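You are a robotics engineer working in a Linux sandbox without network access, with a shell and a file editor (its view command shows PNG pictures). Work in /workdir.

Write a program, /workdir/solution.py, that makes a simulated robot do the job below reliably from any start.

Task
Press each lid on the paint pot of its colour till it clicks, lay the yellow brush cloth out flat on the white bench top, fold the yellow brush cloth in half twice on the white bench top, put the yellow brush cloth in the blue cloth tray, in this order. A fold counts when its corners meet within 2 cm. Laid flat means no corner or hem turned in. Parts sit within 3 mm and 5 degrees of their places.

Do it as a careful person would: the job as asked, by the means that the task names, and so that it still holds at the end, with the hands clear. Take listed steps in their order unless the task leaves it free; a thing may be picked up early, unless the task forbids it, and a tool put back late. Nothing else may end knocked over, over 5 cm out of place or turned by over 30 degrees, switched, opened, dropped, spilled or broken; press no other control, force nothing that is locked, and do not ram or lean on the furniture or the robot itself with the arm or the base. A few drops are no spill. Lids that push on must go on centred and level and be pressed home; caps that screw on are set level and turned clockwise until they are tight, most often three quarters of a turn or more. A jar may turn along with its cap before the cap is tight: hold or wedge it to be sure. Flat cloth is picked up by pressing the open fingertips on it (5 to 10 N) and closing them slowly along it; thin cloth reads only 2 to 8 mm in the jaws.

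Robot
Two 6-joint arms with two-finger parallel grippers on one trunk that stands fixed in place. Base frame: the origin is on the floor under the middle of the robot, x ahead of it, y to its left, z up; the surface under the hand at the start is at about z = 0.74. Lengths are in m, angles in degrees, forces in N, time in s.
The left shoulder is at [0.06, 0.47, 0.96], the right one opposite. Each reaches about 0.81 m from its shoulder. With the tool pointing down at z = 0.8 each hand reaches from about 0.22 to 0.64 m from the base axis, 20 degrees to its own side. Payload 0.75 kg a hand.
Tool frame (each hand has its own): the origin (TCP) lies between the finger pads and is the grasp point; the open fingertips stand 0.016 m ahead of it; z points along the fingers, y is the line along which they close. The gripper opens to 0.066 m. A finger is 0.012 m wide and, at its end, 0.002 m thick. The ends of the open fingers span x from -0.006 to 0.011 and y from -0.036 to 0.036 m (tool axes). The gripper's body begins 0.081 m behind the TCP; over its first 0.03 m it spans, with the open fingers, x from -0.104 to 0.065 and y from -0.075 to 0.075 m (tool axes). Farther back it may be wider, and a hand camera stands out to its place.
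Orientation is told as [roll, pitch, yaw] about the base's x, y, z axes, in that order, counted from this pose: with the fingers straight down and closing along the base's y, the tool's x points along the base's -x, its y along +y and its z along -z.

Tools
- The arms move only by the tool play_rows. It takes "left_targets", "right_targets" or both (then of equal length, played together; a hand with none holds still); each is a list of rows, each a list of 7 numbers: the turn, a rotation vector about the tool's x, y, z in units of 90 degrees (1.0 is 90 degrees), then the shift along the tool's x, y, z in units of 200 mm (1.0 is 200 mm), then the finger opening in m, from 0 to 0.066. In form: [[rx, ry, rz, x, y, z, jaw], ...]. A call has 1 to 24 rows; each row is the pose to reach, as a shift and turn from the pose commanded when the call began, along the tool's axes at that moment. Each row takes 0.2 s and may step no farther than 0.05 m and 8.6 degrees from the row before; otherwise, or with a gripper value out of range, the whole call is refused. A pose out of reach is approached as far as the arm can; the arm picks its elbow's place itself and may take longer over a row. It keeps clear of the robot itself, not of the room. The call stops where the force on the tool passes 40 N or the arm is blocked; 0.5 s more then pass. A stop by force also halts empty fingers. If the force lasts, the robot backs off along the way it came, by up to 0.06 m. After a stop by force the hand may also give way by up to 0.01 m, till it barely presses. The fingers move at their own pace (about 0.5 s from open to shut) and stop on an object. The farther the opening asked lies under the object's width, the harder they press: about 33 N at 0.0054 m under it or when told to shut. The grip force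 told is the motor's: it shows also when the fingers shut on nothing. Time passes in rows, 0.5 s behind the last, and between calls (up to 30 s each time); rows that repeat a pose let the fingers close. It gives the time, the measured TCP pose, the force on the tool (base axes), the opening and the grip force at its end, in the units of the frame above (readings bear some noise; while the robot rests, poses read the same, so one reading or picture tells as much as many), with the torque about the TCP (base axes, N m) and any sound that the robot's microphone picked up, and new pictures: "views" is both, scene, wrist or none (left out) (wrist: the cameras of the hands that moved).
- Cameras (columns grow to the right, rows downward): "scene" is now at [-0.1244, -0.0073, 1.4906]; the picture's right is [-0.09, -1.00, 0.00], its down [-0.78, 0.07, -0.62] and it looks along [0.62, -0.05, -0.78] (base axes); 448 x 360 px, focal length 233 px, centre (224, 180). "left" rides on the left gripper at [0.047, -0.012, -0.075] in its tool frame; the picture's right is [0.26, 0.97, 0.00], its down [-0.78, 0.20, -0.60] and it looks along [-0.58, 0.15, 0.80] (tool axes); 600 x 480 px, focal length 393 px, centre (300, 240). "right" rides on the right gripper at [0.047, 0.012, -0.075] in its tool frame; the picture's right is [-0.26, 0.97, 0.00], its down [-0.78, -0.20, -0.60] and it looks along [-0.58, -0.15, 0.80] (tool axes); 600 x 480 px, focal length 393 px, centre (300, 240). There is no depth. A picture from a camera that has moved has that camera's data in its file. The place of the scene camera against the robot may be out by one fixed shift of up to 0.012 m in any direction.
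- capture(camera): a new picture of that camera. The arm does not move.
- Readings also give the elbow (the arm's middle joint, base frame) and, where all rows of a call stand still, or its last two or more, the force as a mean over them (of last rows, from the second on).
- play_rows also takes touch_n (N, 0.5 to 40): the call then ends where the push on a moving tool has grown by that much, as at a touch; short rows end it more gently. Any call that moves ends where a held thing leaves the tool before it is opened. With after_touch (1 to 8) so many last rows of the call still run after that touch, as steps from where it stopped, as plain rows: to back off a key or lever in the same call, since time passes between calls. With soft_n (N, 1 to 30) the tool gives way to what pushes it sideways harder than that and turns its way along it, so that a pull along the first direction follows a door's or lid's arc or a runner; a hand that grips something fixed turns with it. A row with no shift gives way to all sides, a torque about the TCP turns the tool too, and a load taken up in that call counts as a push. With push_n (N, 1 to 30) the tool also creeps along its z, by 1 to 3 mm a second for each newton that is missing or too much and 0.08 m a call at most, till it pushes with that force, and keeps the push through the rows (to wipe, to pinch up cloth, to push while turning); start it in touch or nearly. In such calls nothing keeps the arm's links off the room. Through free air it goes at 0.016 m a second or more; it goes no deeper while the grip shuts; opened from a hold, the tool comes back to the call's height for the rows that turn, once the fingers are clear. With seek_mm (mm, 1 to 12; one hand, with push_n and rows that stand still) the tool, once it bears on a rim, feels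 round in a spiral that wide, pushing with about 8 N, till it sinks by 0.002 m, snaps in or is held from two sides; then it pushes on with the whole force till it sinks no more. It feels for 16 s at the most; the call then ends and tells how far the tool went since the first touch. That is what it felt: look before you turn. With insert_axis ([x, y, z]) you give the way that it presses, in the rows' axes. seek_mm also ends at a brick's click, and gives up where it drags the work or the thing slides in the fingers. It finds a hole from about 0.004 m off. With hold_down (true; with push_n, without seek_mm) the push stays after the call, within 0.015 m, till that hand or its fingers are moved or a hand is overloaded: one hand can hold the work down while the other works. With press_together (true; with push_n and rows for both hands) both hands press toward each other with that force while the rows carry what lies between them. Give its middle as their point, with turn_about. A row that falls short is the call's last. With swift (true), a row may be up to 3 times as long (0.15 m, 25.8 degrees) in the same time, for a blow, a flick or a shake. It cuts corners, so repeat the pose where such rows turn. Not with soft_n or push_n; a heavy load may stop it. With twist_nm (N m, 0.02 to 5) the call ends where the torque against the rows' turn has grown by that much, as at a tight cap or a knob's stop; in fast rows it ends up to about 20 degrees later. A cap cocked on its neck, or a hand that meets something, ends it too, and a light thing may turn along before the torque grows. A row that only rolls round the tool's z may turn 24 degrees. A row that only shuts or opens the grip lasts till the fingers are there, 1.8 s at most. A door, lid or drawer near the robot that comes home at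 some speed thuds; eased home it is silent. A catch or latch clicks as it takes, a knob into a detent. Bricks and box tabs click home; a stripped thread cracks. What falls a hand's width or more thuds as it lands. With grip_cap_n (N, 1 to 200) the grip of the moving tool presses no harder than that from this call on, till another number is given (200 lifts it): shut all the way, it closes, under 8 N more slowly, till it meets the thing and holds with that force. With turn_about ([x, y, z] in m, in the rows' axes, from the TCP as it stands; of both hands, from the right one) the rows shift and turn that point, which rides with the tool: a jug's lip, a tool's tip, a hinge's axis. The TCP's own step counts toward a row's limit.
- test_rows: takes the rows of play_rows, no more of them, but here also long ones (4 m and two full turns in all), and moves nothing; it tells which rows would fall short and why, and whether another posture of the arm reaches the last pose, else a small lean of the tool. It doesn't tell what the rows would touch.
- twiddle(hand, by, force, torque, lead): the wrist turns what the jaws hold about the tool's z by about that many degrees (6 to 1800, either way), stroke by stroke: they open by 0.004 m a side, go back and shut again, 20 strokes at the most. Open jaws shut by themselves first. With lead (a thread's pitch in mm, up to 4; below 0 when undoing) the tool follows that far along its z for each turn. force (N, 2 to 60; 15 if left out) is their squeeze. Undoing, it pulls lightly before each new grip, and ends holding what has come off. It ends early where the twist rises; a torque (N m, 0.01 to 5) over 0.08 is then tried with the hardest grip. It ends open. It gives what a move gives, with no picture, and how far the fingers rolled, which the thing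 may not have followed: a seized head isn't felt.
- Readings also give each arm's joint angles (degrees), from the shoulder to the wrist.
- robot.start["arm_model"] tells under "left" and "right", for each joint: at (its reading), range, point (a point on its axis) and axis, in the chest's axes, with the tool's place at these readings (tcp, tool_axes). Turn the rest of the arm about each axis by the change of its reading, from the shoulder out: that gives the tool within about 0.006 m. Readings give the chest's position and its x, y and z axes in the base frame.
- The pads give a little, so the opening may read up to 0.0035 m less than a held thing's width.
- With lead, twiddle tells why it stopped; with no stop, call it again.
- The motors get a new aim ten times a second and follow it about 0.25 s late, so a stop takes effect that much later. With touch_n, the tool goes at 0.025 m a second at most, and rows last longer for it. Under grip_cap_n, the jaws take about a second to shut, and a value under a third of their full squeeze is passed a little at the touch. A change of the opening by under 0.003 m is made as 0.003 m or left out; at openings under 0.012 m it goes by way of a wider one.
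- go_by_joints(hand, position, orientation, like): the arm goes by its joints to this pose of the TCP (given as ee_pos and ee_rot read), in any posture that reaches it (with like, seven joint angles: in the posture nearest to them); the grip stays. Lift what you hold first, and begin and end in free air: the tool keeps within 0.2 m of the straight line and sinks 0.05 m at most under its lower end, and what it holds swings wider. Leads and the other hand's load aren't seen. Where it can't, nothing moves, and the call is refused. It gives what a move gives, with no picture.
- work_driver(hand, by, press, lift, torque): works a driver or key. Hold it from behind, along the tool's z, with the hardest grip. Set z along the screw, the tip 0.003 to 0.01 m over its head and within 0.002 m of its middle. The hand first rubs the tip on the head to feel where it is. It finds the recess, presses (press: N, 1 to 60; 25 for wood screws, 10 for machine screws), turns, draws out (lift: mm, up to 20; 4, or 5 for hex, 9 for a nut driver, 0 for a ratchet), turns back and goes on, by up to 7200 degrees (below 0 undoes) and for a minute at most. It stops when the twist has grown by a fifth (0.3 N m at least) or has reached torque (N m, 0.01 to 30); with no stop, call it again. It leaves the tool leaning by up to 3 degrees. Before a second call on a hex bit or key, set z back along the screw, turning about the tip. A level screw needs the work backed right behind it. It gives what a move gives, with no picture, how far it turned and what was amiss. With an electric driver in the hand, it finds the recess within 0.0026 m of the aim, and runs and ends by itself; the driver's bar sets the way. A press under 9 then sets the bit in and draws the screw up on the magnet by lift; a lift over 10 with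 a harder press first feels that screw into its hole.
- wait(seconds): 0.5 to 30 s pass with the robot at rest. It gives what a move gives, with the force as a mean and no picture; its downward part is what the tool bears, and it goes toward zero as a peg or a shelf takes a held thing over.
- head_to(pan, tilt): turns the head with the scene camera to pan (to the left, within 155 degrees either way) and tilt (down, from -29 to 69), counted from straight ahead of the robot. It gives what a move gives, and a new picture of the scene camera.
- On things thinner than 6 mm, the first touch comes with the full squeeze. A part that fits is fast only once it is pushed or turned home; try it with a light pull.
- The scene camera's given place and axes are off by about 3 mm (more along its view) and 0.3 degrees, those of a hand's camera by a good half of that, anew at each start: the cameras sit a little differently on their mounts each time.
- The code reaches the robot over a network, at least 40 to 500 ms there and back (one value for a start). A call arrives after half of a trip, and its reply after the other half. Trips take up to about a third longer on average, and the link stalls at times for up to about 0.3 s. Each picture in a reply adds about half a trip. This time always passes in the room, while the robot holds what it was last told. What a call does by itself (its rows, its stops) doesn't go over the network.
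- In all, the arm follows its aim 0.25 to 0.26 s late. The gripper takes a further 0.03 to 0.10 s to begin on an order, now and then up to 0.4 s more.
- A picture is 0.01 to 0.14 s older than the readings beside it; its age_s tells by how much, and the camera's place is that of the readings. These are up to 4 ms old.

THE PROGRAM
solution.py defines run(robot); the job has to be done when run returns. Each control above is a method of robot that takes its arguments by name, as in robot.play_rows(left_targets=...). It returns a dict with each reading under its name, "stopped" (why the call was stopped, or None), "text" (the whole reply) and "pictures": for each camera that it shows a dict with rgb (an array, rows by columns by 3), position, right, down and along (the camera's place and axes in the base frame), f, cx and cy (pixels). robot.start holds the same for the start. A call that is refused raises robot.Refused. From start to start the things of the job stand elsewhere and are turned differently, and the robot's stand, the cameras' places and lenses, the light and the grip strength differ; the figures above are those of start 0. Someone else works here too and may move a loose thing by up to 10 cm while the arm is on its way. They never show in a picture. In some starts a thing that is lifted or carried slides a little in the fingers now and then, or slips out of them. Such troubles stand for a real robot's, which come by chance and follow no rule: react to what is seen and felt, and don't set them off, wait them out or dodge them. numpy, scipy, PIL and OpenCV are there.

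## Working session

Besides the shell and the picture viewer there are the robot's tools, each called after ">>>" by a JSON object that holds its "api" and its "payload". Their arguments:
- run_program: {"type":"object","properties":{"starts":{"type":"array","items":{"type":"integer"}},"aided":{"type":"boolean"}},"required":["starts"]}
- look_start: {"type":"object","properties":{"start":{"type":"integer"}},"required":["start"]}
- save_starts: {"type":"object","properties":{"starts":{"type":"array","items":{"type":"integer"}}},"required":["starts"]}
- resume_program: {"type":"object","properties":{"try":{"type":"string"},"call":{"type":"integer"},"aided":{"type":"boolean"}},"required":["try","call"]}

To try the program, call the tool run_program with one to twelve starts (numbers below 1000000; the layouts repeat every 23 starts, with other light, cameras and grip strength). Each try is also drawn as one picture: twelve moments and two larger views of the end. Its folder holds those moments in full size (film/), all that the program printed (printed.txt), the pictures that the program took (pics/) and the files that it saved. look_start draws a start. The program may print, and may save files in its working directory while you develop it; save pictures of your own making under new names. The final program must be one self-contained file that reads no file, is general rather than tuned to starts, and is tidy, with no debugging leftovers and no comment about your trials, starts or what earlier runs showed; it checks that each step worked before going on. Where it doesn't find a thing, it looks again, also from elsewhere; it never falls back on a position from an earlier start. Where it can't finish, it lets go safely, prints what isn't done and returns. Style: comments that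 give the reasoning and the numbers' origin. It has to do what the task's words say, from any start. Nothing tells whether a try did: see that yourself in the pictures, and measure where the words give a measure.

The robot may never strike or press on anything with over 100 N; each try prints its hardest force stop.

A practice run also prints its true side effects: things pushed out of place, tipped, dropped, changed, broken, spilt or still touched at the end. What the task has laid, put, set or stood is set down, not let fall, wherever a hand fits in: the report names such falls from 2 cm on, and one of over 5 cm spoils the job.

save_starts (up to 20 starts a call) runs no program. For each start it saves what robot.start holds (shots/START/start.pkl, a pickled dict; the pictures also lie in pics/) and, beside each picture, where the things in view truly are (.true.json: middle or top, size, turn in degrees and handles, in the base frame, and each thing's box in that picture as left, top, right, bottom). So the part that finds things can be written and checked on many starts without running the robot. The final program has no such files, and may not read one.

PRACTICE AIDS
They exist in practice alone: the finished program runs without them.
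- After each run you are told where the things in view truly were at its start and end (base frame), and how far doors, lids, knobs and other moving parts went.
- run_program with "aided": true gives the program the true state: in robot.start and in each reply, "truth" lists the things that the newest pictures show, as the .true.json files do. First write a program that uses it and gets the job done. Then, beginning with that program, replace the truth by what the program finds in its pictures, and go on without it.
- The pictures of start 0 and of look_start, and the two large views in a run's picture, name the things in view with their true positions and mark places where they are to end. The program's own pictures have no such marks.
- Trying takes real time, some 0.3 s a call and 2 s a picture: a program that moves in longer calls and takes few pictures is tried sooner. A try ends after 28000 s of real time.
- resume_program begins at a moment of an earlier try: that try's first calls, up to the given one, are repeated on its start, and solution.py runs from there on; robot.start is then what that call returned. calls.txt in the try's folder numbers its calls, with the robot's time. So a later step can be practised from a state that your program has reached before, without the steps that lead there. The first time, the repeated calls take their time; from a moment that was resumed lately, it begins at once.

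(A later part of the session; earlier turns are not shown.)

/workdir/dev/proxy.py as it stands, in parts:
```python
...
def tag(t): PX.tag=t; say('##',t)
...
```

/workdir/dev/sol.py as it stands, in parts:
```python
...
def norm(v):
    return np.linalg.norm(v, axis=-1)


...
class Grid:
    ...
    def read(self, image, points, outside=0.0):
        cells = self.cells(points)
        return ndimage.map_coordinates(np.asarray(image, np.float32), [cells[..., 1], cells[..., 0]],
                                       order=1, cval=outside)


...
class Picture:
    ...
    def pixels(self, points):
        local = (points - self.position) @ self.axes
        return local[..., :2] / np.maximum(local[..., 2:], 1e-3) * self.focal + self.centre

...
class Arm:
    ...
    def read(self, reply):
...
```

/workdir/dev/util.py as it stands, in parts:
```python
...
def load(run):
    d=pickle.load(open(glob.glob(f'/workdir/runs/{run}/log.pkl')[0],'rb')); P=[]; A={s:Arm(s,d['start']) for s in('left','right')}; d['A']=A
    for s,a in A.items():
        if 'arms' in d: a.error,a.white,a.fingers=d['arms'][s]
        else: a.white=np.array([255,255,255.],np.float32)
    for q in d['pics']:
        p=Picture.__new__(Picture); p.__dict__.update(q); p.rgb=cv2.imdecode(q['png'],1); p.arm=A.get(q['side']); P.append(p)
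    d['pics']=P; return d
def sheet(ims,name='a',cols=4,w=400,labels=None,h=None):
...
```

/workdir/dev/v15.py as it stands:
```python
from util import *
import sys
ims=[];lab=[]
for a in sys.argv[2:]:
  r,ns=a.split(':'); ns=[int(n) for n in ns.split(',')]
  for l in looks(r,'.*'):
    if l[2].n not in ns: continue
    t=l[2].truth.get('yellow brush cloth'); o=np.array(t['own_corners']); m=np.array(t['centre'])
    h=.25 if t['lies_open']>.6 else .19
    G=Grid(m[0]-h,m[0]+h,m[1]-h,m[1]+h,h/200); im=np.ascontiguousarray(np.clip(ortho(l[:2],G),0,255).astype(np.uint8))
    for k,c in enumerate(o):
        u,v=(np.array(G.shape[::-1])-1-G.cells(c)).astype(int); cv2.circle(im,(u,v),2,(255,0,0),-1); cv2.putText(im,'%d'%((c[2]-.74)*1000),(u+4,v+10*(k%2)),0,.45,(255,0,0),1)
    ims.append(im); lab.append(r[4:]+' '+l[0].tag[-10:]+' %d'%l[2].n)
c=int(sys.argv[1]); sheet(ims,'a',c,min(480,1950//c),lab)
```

View /workdir/dev/a.png

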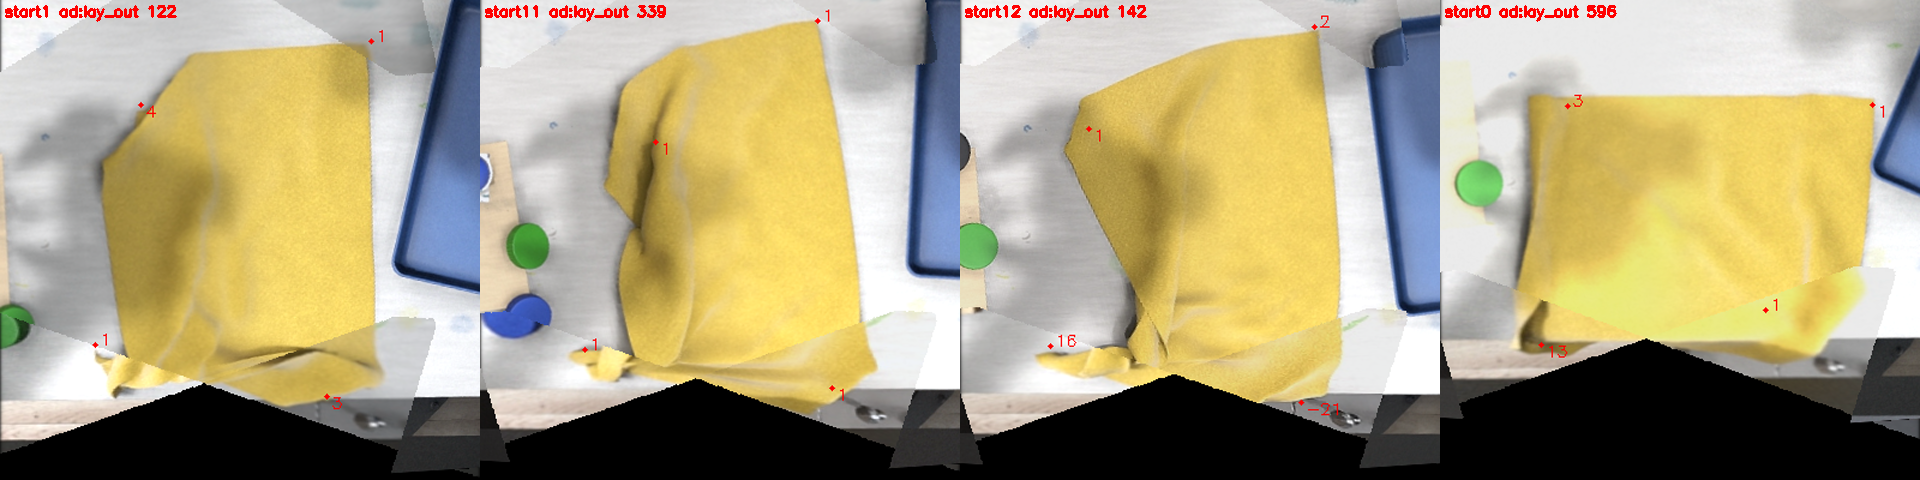

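```bash
cd /workdir/dev; python3 - <<'E'
from util import *
import glob,os
for r in sorted(glob.glob('../runs/029_*')+glob.glob('../runs/030_*')):
    r=os.path.basename(r); d=load(r); P=[p for p in d['pics'] if p.side=='scene' and 'yellow brush cloth' in p.truth]; A=d['A']
    for i,p in enumerate(P):
        if p.tag=='ahead' and len(P)>i+2:
            o=np.array(P[i-2].truth['yellow brush cloth']['own_corners']); far=np.argsort(-o[:,0])[:2]; far=far[np.argsort(-o[far,1])]; nr=[k for k in np.argsort(-o[:,1]) if k not in far]
            O=[np.array(q.truth['yellow brush cloth']['own_corners']) for q in P[i-2:i+3]]
            def tips(n):
                c=d['calls'][n-1][2]
                k=n-1
                while 'left_ee_pos' not in d['calls'][k][2]: k-=1
                for a in A.values(): a.read(d['calls'][k][2])
                return np.array([A[s].position for s in('left','right')])
            T=[tips(q.n) for q in P[i-1:i+2]]
            c=np.array(P[i+1].truth['yellow brush cloth']['corners']); bottom=O[3][far,0].mean()-np.sort(c[:,0])[:2].mean()
            m=lambda v:np.round(np.array(v)*1000).astype(int)
            print(r[1:3]+r[9:],p.n,'len',m(norm(O[0][far]-O[0][nr])),'pinched free',m(O[1][far,0]-T[0][:,0]),'lift',m((O[2][far,0]-T[1][:,0]+T[1][:,2]-.74)),'ahead',m((O[3][far,0]-T[2][:,0])),'bottom',m(bottom),'res',m(O[4][nr,0]-O[4][far,0]))
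E
python3 v15.py 5 030_start1:216 030_start5:168 030_start12:196 030_start22:146,346 030_start6:197,342 030_start14:313 030_start2:418 030_start0:160 && echo ok
```

```text
290 235 len [412 410] pinched free [361 354] lift [462 450] ahead [32 30] bottom 181 res [-44 -65]
291 417 len [412 410] pinched free [369 373] lift [469 468] ahead [33 36] bottom 192 res [2 7]
2914 183 len [415 414] pinched free [366 367] lift [463 461] ahead [36 33] bottom 206 res [1 1]
2914 416 len [416 411] pinched free [365 364] lift [466 467] ahead [36 37] bottom 202 res [ 1 -5]
2915 200 len [413 415] pinched free [356 363] lift [462 454] ahead [36 37] bottom 188 res [35 15]
2916 109 len [416 414] pinched free [366 366] lift [465 459] ahead [45 39] bottom 191 res [-60 -29]
2916 422 len [416 395] pinched free [360 351] lift [465 449] ahead [43 27] bottom 194 res [-1 16]
292 117 len [415 413] pinched free [356 357] lift [440 435] ahead [30 28] bottom 174 res [31 46]
2922 114 len [413 414] pinched free [362 368] lift [467 457] ahead [43 40] bottom 182 res [-57  30]
295 235 len [414 414] pinched free [365 354] lift [463 442] ahead [38 27] bottom 188 res [ 9 24]
295 460 len [415 397] pinched free [358 342] lift [467 445] ahead [28 15] bottom 191 res [-7 13]
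296 223 len [415 413] pinched free [367 365] lift [467 464] ahead [35 35] bottom 205 res [-1  1]
299 173 len [417 412] pinched free [366 364] lift [460 470] ahead [41 40] bottom 202 res [ 5 -7]
300 141 len [411 411] pinched free [355 360] lift [456 450] ahead [31 27] bottom 196 res [ 7 -7]
301 197 len [411 411] pinched free [372 362] lift [467 458] ahead [44 39] bottom 188 res [ 31 -25]
3011 160 len [414 415] pinched free [359 367] lift [460 467] ahead [33 36] bottom 203 res [ 5 -8]
3011 408 len [412 406] pinched free [363 363] lift [460 464] ahead [34 33] bottom 202 res [ 4 -1]
3012 177 len [414 411] pinched free [361 364] lift [458 451] ahead [39 47] bottom 188 res [37 27]
3014 295 len [415 413] pinched free [344 362] lift [439 449] ahead [36 34] bottom 189 res [  3 -55]
302 397 len [410 408] pinched free [349 359] lift [450 460] ahead [22 28] bottom 194 res [16 -9]
3022 127 len [414 412] pinched free [367 364] lift [468 456] ahead [37 46] bottom 184 res [36 18]
3022 327 len [413 405] pinched free [369 362] lift [452 443] ahead [44 35] bottom 187 res [ 33 -13]
3022 472 len [413 410] pinched free [370 367] lift [479 472] ahead [46 39] bottom 204 res [ 3 -8]
305 150 len [413 402] pinched free [353 363] lift [436 453] ahead [28 38] bottom 188 res [36 19]
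305 304 len [412 411] pinched free [361 360] lift [465 456] ahead [32 24] bottom 204 res [ 1 -1]
306 177 len [409 412] pinched free [360 359] lift [439 449] ahead [39 38] bottom 184 res [-21 -30]
306 325 len [415 414] pinched free [367 367] lift [436 467] ahead [33 42] bottom 188 res [-66   9]
ok
```

View /workdir/dev/a.png

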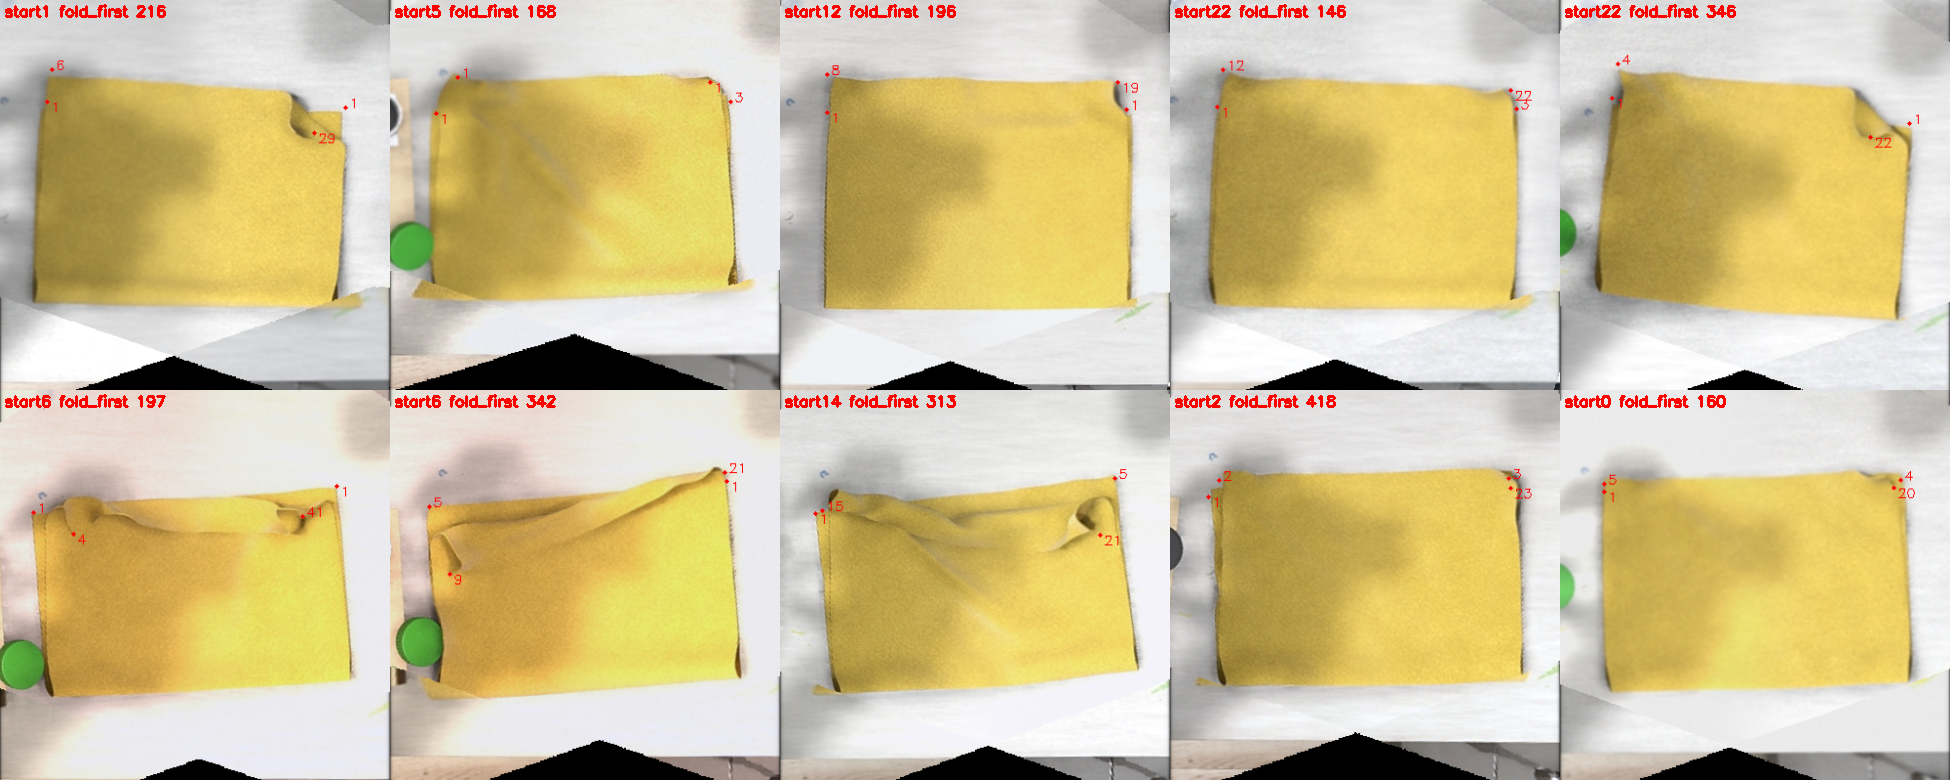

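```bash
cd /workdir; for s in 0 11; do grep -A4 "F2 bring_to" runs/030_start$s/log.txt | grep -v bring_to | cut -c1-120; grep -B7 "F2 fold_second" runs/030_start$s/log.txt | grep -E "PINCH|EDGE|held|moved"| cut -c1-150; done; cd dev; cat > v16.py <<'E'
from util import *
import sys
ims=[];lab=[]
for r in sys.argv[2:]:
    r,ns=r.split(':'); d=load(r); ns=[int(n) for n in ns.split(',')]
    for p in d['pics']:
        if p.n in ns:
            im=p.rgb.copy(); t=p.truth.get('yellow brush cloth')
            if t:
                for c in np.array(t['own_corners']): cv2.circle(im,tuple(p.pixels(c).astype(int).clip(-999,9999).tolist()),2 if p.side=='scene' else 3,(0,0,255),-1)
            ims.append(im); lab.append('%s %d %s %s'%(r[-2:],p.n,p.tag,p.side[0]))
c=int(sys.argv[1]); sheet(ims,'a',c,1900//c,lab)
E
python3 - <<'E'
from util import *
for r,a,b in(('030_start0',205,243),('030_start11',223,260),('030_start11',474,518)):
    print(r,[(p.n,p.side[0],p.tag[:6]) for p in load(r)['pics'] if a<=p.n<=b])
E
```

```text
[215 427/1199] PINCH take_edge [9.7]
[217 427/1203] EDGE right pin 0.048 from tip (in,aside,up)
[217 427/1203]    moved [15 -7] [15 -8] [14 -8] [11 -8]
[221 434/1239] F2 towed [6 1] [12  1] [ 14 -17] z [ 5  7  6 17] max 22/25 at [ 560 -414] open 0.26 top 0.772
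[177 354/999] PINCH take_edge [5.4, 6.2]
[180 354/1006] EDGE left pin 0.044 from tip (in,aside,up)
[180 354/1006] EDGE right pin 0.044 from tip (in,aside,up) [-22 -26   3] [-15 -29  -6]
[180 354/1006]    moved [-9  5] [-9  6] [17 -2] [32  6]
[184 361/1042] F2 held [6 2] [ -1 -57] [  3 -52] z [ 1  3 22 12] max 60/63 at [ 564 -107] open 0.25 top 0.778
[232 431/1078] PINCH take_edge [9.2]
[234 431/1082] EDGE right pin 0.048 from tip (in,aside,up)
[234 431/1082]    moved [11 10] [10  9] [12  9] [9 9]
[238 438/1111] F2 towed [3 2] [ 7 -6] [ 13 -28] z [ 5  7 19 10] max 32/32 at [ 547 -321] open 0.25 top 0.775
--
[484 913/2295] PINCH take_edge [10.2]
[486 913/2297] EDGE right pin 0.036 from tip (in,aside,up)
[486 913/2297]    moved [6 5] [6 5] [6 5] [6 4]
[490 920/2323] F2 towed [4 1] [-6  5] [  0 -12] z [ 5  6 15 16] max 18/18 at [ 558 -338] open 0.26 top 0.77
[193 361/881] PINCH take_edge [4.4, 4.1]
[196 361/890] EDGE left pin 0.044 from tip (in,aside,up)
[196 361/890] EDGE right pin 0.044 from tip (in,aside,up) [ -4 -20   2] [-16 -18  -8]
[196 361/890]    moved [-5  3] [-5  3] [39 14] [27 22]
[203 372/939] F2 held [5 1] [-12 -51] [-12 -64] z [ 1  3 20 12] max 67/68 at [ 584 -118] open 0.25 top 0.782
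[442 837/2148] PINCH take_edge [5.1, 6.5]
[445 837/2152] EDGE left pin 0.044 from tip (in,aside,up)
[445 837/2152] EDGE right pin 0.044 from tip (in,aside,up) [-30 -52  22] [-39 -54 -11]
[445 837/2152]    moved [-5  4] [-5  4] [ 7 26] [ 4 25]
[452 848/2190] F2 held [ 4 -2] [-29 -58] [-15 -71] z [ 1  6 45 11] max 72/78 at [ 577 -115] open 0.24 top 0.785
030_start0 [(207, 'l', 'bring_'), (208, 'r', 'bring_'), (209, 's', 'bring_'), (216, 'r', 'pinche'), (217, 's', 'pinche'), (220, 'r', 'towed'), (221, 's', 'towed'), (224, 'r', 'opened'), (225, 's', 'opened'), (230, 's', 'tray'), (233, 'r', 'tray'), (236, 'r', 'tray'), (239, 'r', 'tray'), (242, 'r', 'tray'), (243, 's', 'in tra')]
030_start11 [(225, 'l', 'bring_'), (226, 'r', 'bring_'), (227, 's', 'bring_'), (233, 'r', 'pinche'), (234, 's', 'pinche'), (237, 'r', 'towed'), (238, 's', 'towed'), (241, 'r', 'opened'), (242, 's', 'opened'), (247, 's', 'tray'), (250, 'r', 'tray'), (253, 'r', 'tray'), (256, 'r', 'tray'), (259, 'r', 'tray'), (260, 's', 'in tra')]
030_start11 [(476, 'l', 'bring_'), (477, 'r', 'bring_'), (478, 's', 'bring_'), (485, 'r', 'pinche'), (486, 's', 'pinche'), (489, 'r', 'towed'), (490, 's', 'towed'), (493, 'r', 'opened'), (494, 's', 'opened'), (499, 's', 'tray'), (502, 'r', 'tray'), (505, 'r', 'tray'), (508, 'r', 'tray'), (511, 'r', 'tray'), (514, 'r', 'tray'), (517, 'r', 'tray'), (518, 's', 'in tra')]
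```

```bash
cd /workdir; ls; wc -l src/*.py; cat src/80_fold.py
```

```text
__pycache__
build.sh
dev
pics
runs
shots
solution.py
src
start0
   200 src/00_head.py
   359 src/10_arm.py
   143 src/20_calib.py
   185 src/30_round.py
   208 src/40_lids.py
    94 src/50_see.py
    90 src/52_outline.py
   162 src/55_hold.py
   146 src/57_room.py
   208 src/60_unfold.py
   123 src/70_flat.py
   204 src/80_fold.py
    46 src/90_run.py
  2168 total


# ---------------------------------------------------------------- folding, and into the tray

FOLD_EDGE = 0.27   # x of the first fold
PIN = 0.042        # this much cloth doubles up cleanly between the jaws
EDGE_FORCE = 12.0
INSET = 0.02       # from a corner to the fingers; a longer end flops over
SWEEP_JAW = 0.036
K_INSET = 0.045
TURN_HANDS = 2
TOW_PIN = 0.042


def take_edge(rig, edges, layers, lean=0, pins=(PIN, PIN - 0.005, PIN + 0.005)):
    """At each of {arm: (point of an edge, way into the cloth)} one fingertip pins the cloth, and the other
    comes down outside it and shoves the edge up against the first. That takes all layers, and a known length."""
    thickness = LAYER * (layers - 1)   # the wrist gives by one layer's
    for pin in pins:
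        pin, holds = pin + thickness, {}
        opening = pin + 0.012
        for arm, (point, inward) in edges.items():
            position, axes = grip_along(arm, point + (pin - opening / 2) * inward, inward, leans=range(lean, 45, 5))
            holds[arm] = position + thickness / 2 * UP, turn(thickness / opening * np.cross(inward, UP)) @ axes
        pinch(rig, holds, EDGE_FORCE, opening, {arm: inward for arm, (_, inward) in edges.items()})
        # Jaws that stay wide have jammed on cloth that lies across them, and would lose it.
        if all(holding(arm, 0.001) and arm.width < 0.005 + LAYER * layers for arm in edges):
            return pin
        rig.move({arm: [Way(*holds[arm], opening)] for arm in edges}, speed=0.06)
    raise Setback("an edge escapes the fingers")


def between(arm, first, second, share):
    """The axes this share of the way from those of one pose to those of another."""
    numbers = (1 - share) * arm.as_numbers(*first, 0, 0) + share * arm.as_numbers(*second, 0, 0)
    return turn(numbers[3:6]) @ turn(numbers[6] * UP) @ FINGERS_DOWN


def lay_edge(rig, places, path):
    """Carry the held edge to {arm: (point, axes)}, by a path of (share of the way, height)."""
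    ways = {}
    for arm, (point, axes) in places.items():
        start, end = arm.aimed, (on_bench(point, axes), axes)
        ways[arm] = [Way(at_height(start[0] + share * (end[0] - start[0]), end[0][2] + height),
                         between(arm, start, end, share)) for share, height in path]
    rig.move(ways, speed=0.08)
    rig.settle(*places, within=0.002)
    still_held(*places)


def rear_finger(arm, point, axes, way, height):
    """The waypoint that has the rear one of the opened fingertips `height` over `point`, slanted like a chisel."""
    axes = arm.leaned_to_reach(point + (SWEEP_JAW / 2 + 0.01) * way, turn(np.radians(12) * np.cross(way, UP)) @ axes)
    if axes is None:
        raise Setback("the cloth is out of reach")
    forward = axes[:, 1] * np.sign(axes[:, 1] @ way)
    return Way(on_bench(point, axes) + SWEEP_JAW / 2 * forward + (height - 0.001) * UP, axes, SWEEP_JAW)


def roll_out(rig, places, way, layers):
    """Let go of a carried edge. It is curled back on itself, so the finger behind it stays low and rolls it out."""
    height = layers * LAYER + 0.003

    def sweep(*distances, **options):
        rig.move({arm: [rear_finger(arm, point + distance * way, axes, way, height) for distance in distances]
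                  for arm, (point, axes) in places.items()}, speed=0.04, **options)
    sweep(0.0)
    rig.settle(*places)
    sweep(0.03, 0.05)
    rig.move({arm: [Way(arm.aimed[0] + 0.07 * UP)] for arm in places}, speed=0.08)


def far_corners(rig, lane):
    """With the near hem lifted, each hand sees the far corner of the other side past its shut fingers."""
    rig.wait()
    corners = {}
    for arm in rig.arms:
        guess = np.array([FOLD_EDGE + LONG / 2, lane + arm.sign * SHORT / 2, BENCH_Z])
        window = (abs(PLAN.everywhere() - guess) < 0.075).all(-1)
        points = spots(largest(cloth_plan([rig.look(rig.other(arm))], lead=0.2)[0] & window))
        if len(points) < 100:
            raise Setback("a corner isn't where it was")
        corners[arm] = tip_of(points, unit(AHEAD + arm.sign * LEFT))[0] + 0.003 * (AHEAD + arm.sign * LEFT)
    return corners


def take_hem(rig, outline, layers, insets):
    """Take the near edge by both ends. Returns the length that is doubled up, and the hands' stance."""
    along = unit(outline.corner(-1, 1) - outline.corner(-1, -1))
    points = {arm: outline.corner(-1, arm.sign) - arm.sign * inset * along for arm, inset in zip(rig.arms, insets)}
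    apart = norm(points[rig.left] - points[rig.right])
    lean = int(np.interp(apart, [0.12, 0.17, 0.2], [30, 20, 15]))   # keeps the hands' bodies 1 cm apart
    pin = take_edge(rig, {arm: (point, np.cross(along, UP)) for arm, point in points.items()}, layers, lean)
    return pin, apart, lean


def lay_hem(rig, middle, way, stance, path, layers):
    """Carry the held edge over, so that the fingers are on either side of `middle`, and let go of it."""
    places = {arm: (middle + offset, axes)
              for arm, (offset, axes) in turned(stance, turn(np.radians(bearing(way)) * UP)).items()}
    lay_edge(rig, places, path)
    roll_out(rig, places, way, layers)


def fold_first(rig, outline, lane):
    """Fold the near end onto the far one. Returns the new outline."""
    pin, apart, lean = take_hem(rig, outline, 1, (INSET, INSET))
    # Lifting the hem this high draws the far one in to where the packet is to end.
    lead(rig, *(([FOLD_EDGE + ahead, lane, BENCH_Z + height], abreast(rig, apart, inward))
                for ahead, height, inward in ((0.01, 0.07, 15), (-0.005, 0.145, 20), (-0.025, 0.24, 28))), speed=0.08)
    corners = far_corners(rig, lane)
    way = np.cross(unit(corners[rig.left] - corners[rig.right]), UP)
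    lead(rig, ([FOLD_EDGE - 0.01, lane, BENCH_Z + 0.19], abreast(rig, apart, 20)), speed=0.08)
    lay_hem(rig, (corners[rig.left] + corners[rig.right]) / 2 - (pin - 0.005) * way, way, abreast(rig, apart, lean),
            [(0.25, 0.16), (0.55, 0.115), (0.8, 0.07), (0.97, 0.03), (1, 0.007)], 2)
    return look_at_cloth(rig, lane)


def twirl(rig, stations):
    """Slide and turn the packet under the open fingertips of the right hand, through stations of (middle, angle)."""
    arm = rig.right
    park(rig, rig.left)
    for yaw in (0, 90, -90):
        path = [next(grips(arm, middle, [yaw + angle]), None) for middle, angle in stations]
        if all(path):
            return drag(rig, {arm: path}, 6.0, OPEN)
    raise Setback("the cloth is out of reach")


def turn_half_fold(rig, outline, room):
    """Turn the packet to the right, which brings a short edge to the hands. It ends as far left as there is
    room and 3 degrees short of a quarter turn, for the left hand's reach. Returns the new outline."""
    stations = []
    for share, angle in zip(np.linspace(0, 1, 7), np.linspace(outline.yaw, -87, 7)):
        reach = abs(np.array([heading(angle), heading(angle + 90)]).T) @ outline.size / 2
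        goal = np.array([NEAR_EDGE - 0.005 + reach[0], min(room.left - 0.012 + 0.008 * share, 0.095) - reach[1], BENCH_Z])
        stations.append((outline.middle + min(3 * share, 1) * (goal - outline.middle), angle))
    if TURN_HANDS == 1:
        twirl(rig, stations)
        return look_at_cloth(rig, room.lane)
    strokes = {arm: [] for arm in rig.arms}
    for (middle, angle), (arm, yaw) in itertools.product(stations, ((rig.left, -10), (rig.right, 90))):
        point = middle + arm.sign * 0.12 * heading(angle + 128)
        axes = arm.leaned_to_reach(point, tool_axes(yaw + angle))
        if axes is None:
            raise Setback("the cloth is out of reach")
        strokes[arm].append((on_bench(point, axes) + LAYER * UP, axes))
    drag(rig, strokes)
    return look_at_cloth(rig, room.lane)


def fold_second(rig, outline, lane):
    """Fold the near edge onto the far one once more, minding the right end, where the four corners meet."""
    pin, apart, lean = take_hem(rig, outline, 2, (0.016, K_INSET))
    along = unit(outline.corner(1, 1) - outline.corner(1, -1))
    way = np.cross(along, UP)
    middle = outline.corner(1, -1) + (K_INSET + apart / 2) * along - (pin + 0.005) * way
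    lay_hem(rig, middle, way, abreast(rig, apart, lean),
            [(0.1, 0.045), (0.3, 0.085), (0.52, 0.1), (0.75, 0.08), (0.93, 0.045), (1, 0.012)], 4)
    return look_at_cloth(rig, lane)


def bring_to_tray(rig, outline, room):
    """Turn the packet back and slide it up to the tray, with the second fold facing it."""
    tray = room.tray
    goal = at_height(tray.middle - (TRAY_SIZE[0] / 2 + 0.045 + SHORT / 4) * tray.rightward, BENCH_Z)
    twirl(rig, [(outline.middle + share * (goal - outline.middle), angle) for share, angle in
                zip(np.linspace(0, 1, 7), np.linspace(outline.yaw, bearing(-tray.rightward), 7))])
    return look_at_cloth(rig, room.lane - 0.08)


def put_in_tray(rig, outline, room):
    """Tow the packet over the rim by its second fold, which holds all four layers together."""
    arm, tray = rig.right, room.tray
    park(rig, rig.left)
    way = max((outline.ahead, -outline.ahead, -outline.across), key=lambda side: side @ tray.rightward)
    back, edge = outline.chord(outline.middle, way, 0.06)
    pin = take_edge(rig, {arm: (edge, -way)}, 4, pins=(TOW_PIN, TOW_PIN + 0.005, TOW_PIN - 0.005))
    way, start = tray.rightward, arm.aimed[0]
    end = tray.middle + (norm(edge - back) / 2 - pin) * way
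    axes = tool_axes(bearing(way) + 90)
    rig.move({arm: [Way(at_height(start + 0.02 * way, TRAY_RIM + 0.025)), Way(at_height(end - 0.03 * way, TRAY_RIM + 0.025), axes),
                    Way(at_height(end, TRAY_FLOOR + 5 * LAYER))]}, speed=0.06)
    still_held(arm)
    let_go_in_tray(rig, end, way)
    room.tray = Tray(rig)
    packet = Outline(cloth_plan(room.tray.pictures, TRAY_FLOOR + 0.006)[0])
    if room.tray.inside(packet.border).min() < 0 or abs(packet.share / outline.share - 1) > 0.2:
        raise Setback("the cloth doesn't lie folded in the tray")


def let_go_in_tray(rig, end, way):
    """Open toward the fold, and smooth the doubled-up edge down with shut fingers."""
    arm = rig.right
    rig.go(arm, arm.aimed[0] + 0.025 * way, jaw=0.05, speed=0.04)
    rig.rise(arm, 0.81)
    smooth_fold(rig, end, way)


def smooth_fold(rig, end, way):
    arm, level = rig.right, TRAY_FLOOR + 4 * LAYER + 0.003
    axes = turn(np.radians(-20) * np.cross(way, UP)) @ tool_axes(bearing(way) + 90)
    rig.move({arm: [Way(at_height(end - 0.02 * way, 0.81), axes, 0.004), Way(at_height(end - 0.02 * way, level)),
                    Way(at_height(end + 0.055 * way, level)), Way(at_height(end + 0.055 * way, OVER_ALL))]}, speed=0.05)
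```

```bash
cd /workdir; cat src/90_run.py; cat src/70_flat.py
```

```text
# ---------------------------------------------------------------- the job

STEPS = ("lids pressed on the pots", "cloth laid flat", "cloth folded twice", "cloth put in the tray")
TIME_LIMIT = 3000   # s; one go at the cloth takes about 400


def do_cloth(rig, room, done):
    """Whatever goes wrong with the cloth, the remedy is to spread it out afresh."""
    for attempt in itertools.count():
        layered = len(done) > 1
        del done[1:]
        try:
            room.clear(rig)
            outline = spread(rig, room, attempt, layered)
            done.append(STEPS[1])
            outline = turn_half_fold(rig, fold_first(rig, outline, room.lane), room)
            outline = fold_second(rig, outline, room.lane)
            done.append(STEPS[2])
            put_in_tray(rig, bring_to_tray(rig, outline, room), room)
            return done.append(STEPS[3])
        except Setback:
            if rig.reply["t"] > TIME_LIMIT or attempt == 20:
                raise
            put_down(rig, room.lane)


def run(robot):
    rig, room, done = Rig(robot), None, []
    try:
        calibrate(rig)
        lids, pots, pictures = uncover_pots(rig)
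        close_pots(rig, lids, pots)
        done.append(STEPS[0])
        room = Room(pots, board_edge(rig, pictures))
        do_cloth(rig, room, done)
    except (Setback, robot.Refused) as trouble:
        print(f"Not done: {', '.join(STEPS[len(done):])} ({trouble}).")
    put_down(rig, room.lane if room else 0.0)
    if room:
        try:
            room.restore(rig)
        except (Setback, robot.Refused) as trouble:
            print(f"Not done: strip and tray slid back to their places ({trouble}).")
        put_down(rig, room.lane)


# ---------------------------------------------------------------- laying the cloth flat

BENCH_EDGE = 0.21   # x of the bench's front edge
NEAR_EDGE = 0.272   # where the cloth's near edge is laid


def stretch(rig, middle):
    """Draw the hands apart till the cloth between them is taut; the soft wrists then give by
    about 3 mm for each newton. Returns their distance."""
    for apart in np.arange(0.18, SHORT, 0.025):
        lead(rig, (middle, abreast(rig, apart, 25)), speed=0.2)
        span = norm(rig.left.position - rig.right.position)
        if span < apart - 0.008:
            break
    return span + 0.01


def lay_out(rig, lane):
    """Lift the held short side till the cloth hangs free, shake down what lies over it,
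    lay the cloth from far to near, and let go of it at the bench's edge."""
    lead(rig, ([0.4, lane, 0.98], abreast(rig, 0.18, 25)), speed=0.2)
    apart = stretch(rig, [0.4, lane, 1.2])
    shake(rig, [0.4, lane, 1.2], apart + 0.01, 0.11)
    stance = abreast(rig, apart)
    lay(rig, stance, [0.675, lane], [0.27, lane], LONG - 0.05)
    lead(rig, ([0.232, lane, BENCH_Z + 0.02], turned(stance, turn(np.radians(28) * LEFT))), speed=0.08)
    lift_off(rig, *rig.arms, jaw=OPEN)


def take_near_end(rig, outline):
    """Pinch the hem at both near corners, the outer finger just on the cloth."""
    along = unit(outline.corner(-1, 1) - outline.corner(-1, -1))
    inward = np.cross(along, UP)
    points = {arm: outline.corner(-1, arm.sign) + (OPEN / 2 + 0.003) * inward - arm.sign * 0.014 * along
              for arm in rig.arms}
    deeper = max(0.0, ROBOT_FRONT + 0.078 - min(point[0] for point in points.values()))
    pinch(rig, {arm: grip_along(arm, points[arm] + deeper * inward, inward) for arm in rig.arms})
    still_held(*rig.arms)


def across_at(outline, x):
    """For each side, points of the cloth at this x, from its edge to its middle."""
    ys = outline.points[(abs(outline.points[:, 0] - x) < PLAN.step) & (outline.depth > 0.02), 1]
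    if not len(ys):
        raise Setback("the cloth doesn't reach the bench's edge")
    return {1: np.linspace([x, ys.max(), 0], [x, ys.mean() + 0.06, 0], 4),
            -1: np.linspace([x, ys.min(), 0], [x, ys.mean() - 0.06, 0], 4)}


def hang_over_edge(rig, outline, room):
    """Slide the near end over the bench's edge, where it hangs out straight. Two thirds of the
    cloth's length stay on top and hold it there. Returns how far it was moved."""
    far = min(outline.corner(1, side)[0] for side in (1, -1))
    total = max(far - (BENCH_EDGE + 2 / 3 * LONG), 0.0)
    count, moved = int(np.ceil(total / 0.1)), 0.0
    for _ in range(count):   # a longer piece would ruck up ahead of the fingers
        step = total / count
        points = across_at(outline, BENCH_EDGE + 0.02 + step + moved)
        drag(rig, {arm: stroke(arm, room, [(point + (farther - moved) * AHEAD, point + (farther - moved - step) * AHEAD)
                                           for farther in (0, 0.025, 0.05) for point in points[arm.sign]])
                   for arm in rig.arms})
        moved += step
    return moved


def draw_back(rig, outline, room, moved):
    """Draw the cloth by its far corners to its place in the lane."""
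    tips, lane = {side: outline.corner(1, side) - moved * AHEAD for side in (1, -1)}, room.lane
    along = unit(tips[1] - tips[-1])
    half = min(norm(tips[1] - tips[-1]), SHORT) / 2 + 0.009   # the soft arms then keep the far hem taut
    places = [*itertools.product((0.025, 0.05, 0.08), (0.03, 0.045, 0.06, 0.08, 0.1)), (0.025, 0.15), (0.025, 0.2)]
    drag(rig, {arm: stroke(arm, room, [(tips[arm.sign] + back * np.cross(UP, along) - arm.sign * inset * along,
                                        np.array([NEAR_EDGE + LONG - back, lane + arm.sign * (half - inset), 0]))
                                       for inset, back in places])
               for arm in rig.arms})


def is_ready(outline, lane):
    """Whether it lies flat, and in its place in the lane."""
    off = outline.points.mean(0)[:2] - [NEAR_EDGE + LONG / 2, lane]
    room_for_hands = min(outline.corner(-1, side)[0] for side in (1, -1)) > ROBOT_FRONT + 0.072
    return outline.is_flat() and abs(outline.yaw) < 8 and norm(off) < 0.035 and room_for_hands


def straighten(rig, outline, room):
    """Hang the rumpled near end over the edge and draw it back; once more if it alone is still at fault."""
    for _ in range(2):
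        draw_back(rig, outline, room, hang_over_edge(rig, outline, room))
        outline = look_at_cloth(rig, room.lane)
        if outline.clean_end(-1) or not outline.clean_end(1):
            break
    return outline


def spread(rig, room, attempt, layered):
    """One go at laying the cloth flat from however it lies. Returns its outline.

    Laid down by a short side, the trailing end comes out straight and the held end rumpled; that one is
    then straightened over the bench's edge. A corner that was held twisted leaves a flap along the side;
    for that the cloth is taken by its near end and laid again. Creases that outlast this call for a new start."""
    lane = room.lane
    outline = look_at_cloth(rig, lane)
    if not outline.is_flat() or attempt % 3 == 2:
        holder = pick_up(rig, outline, room, None if layered or attempt % 4 == 2 else int(attempt % 4 == 3))
        hold_short_side(rig, hold_diagonal(rig, holder, lane), lane)
        for relays_left in (1, 0):
            lay_out(rig, lane)
            outline = look_at_cloth(rig, lane)
            if outline.share < 0.5:
                break
            outline = straighten(rig, outline, room)
            if outline.is_flat() or not relays_left or outline.width(-1) < SHORT - 0.04:
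                break
            take_near_end(rig, outline)
    for _ in range(2):
        if outline.is_flat() and not is_ready(outline, lane):
            draw_back(rig, outline, room, 0.0)
            outline = look_at_cloth(rig, lane)
    if not is_ready(outline, lane):
        raise Setback("the cloth doesn't lie flat")
    return outline
```

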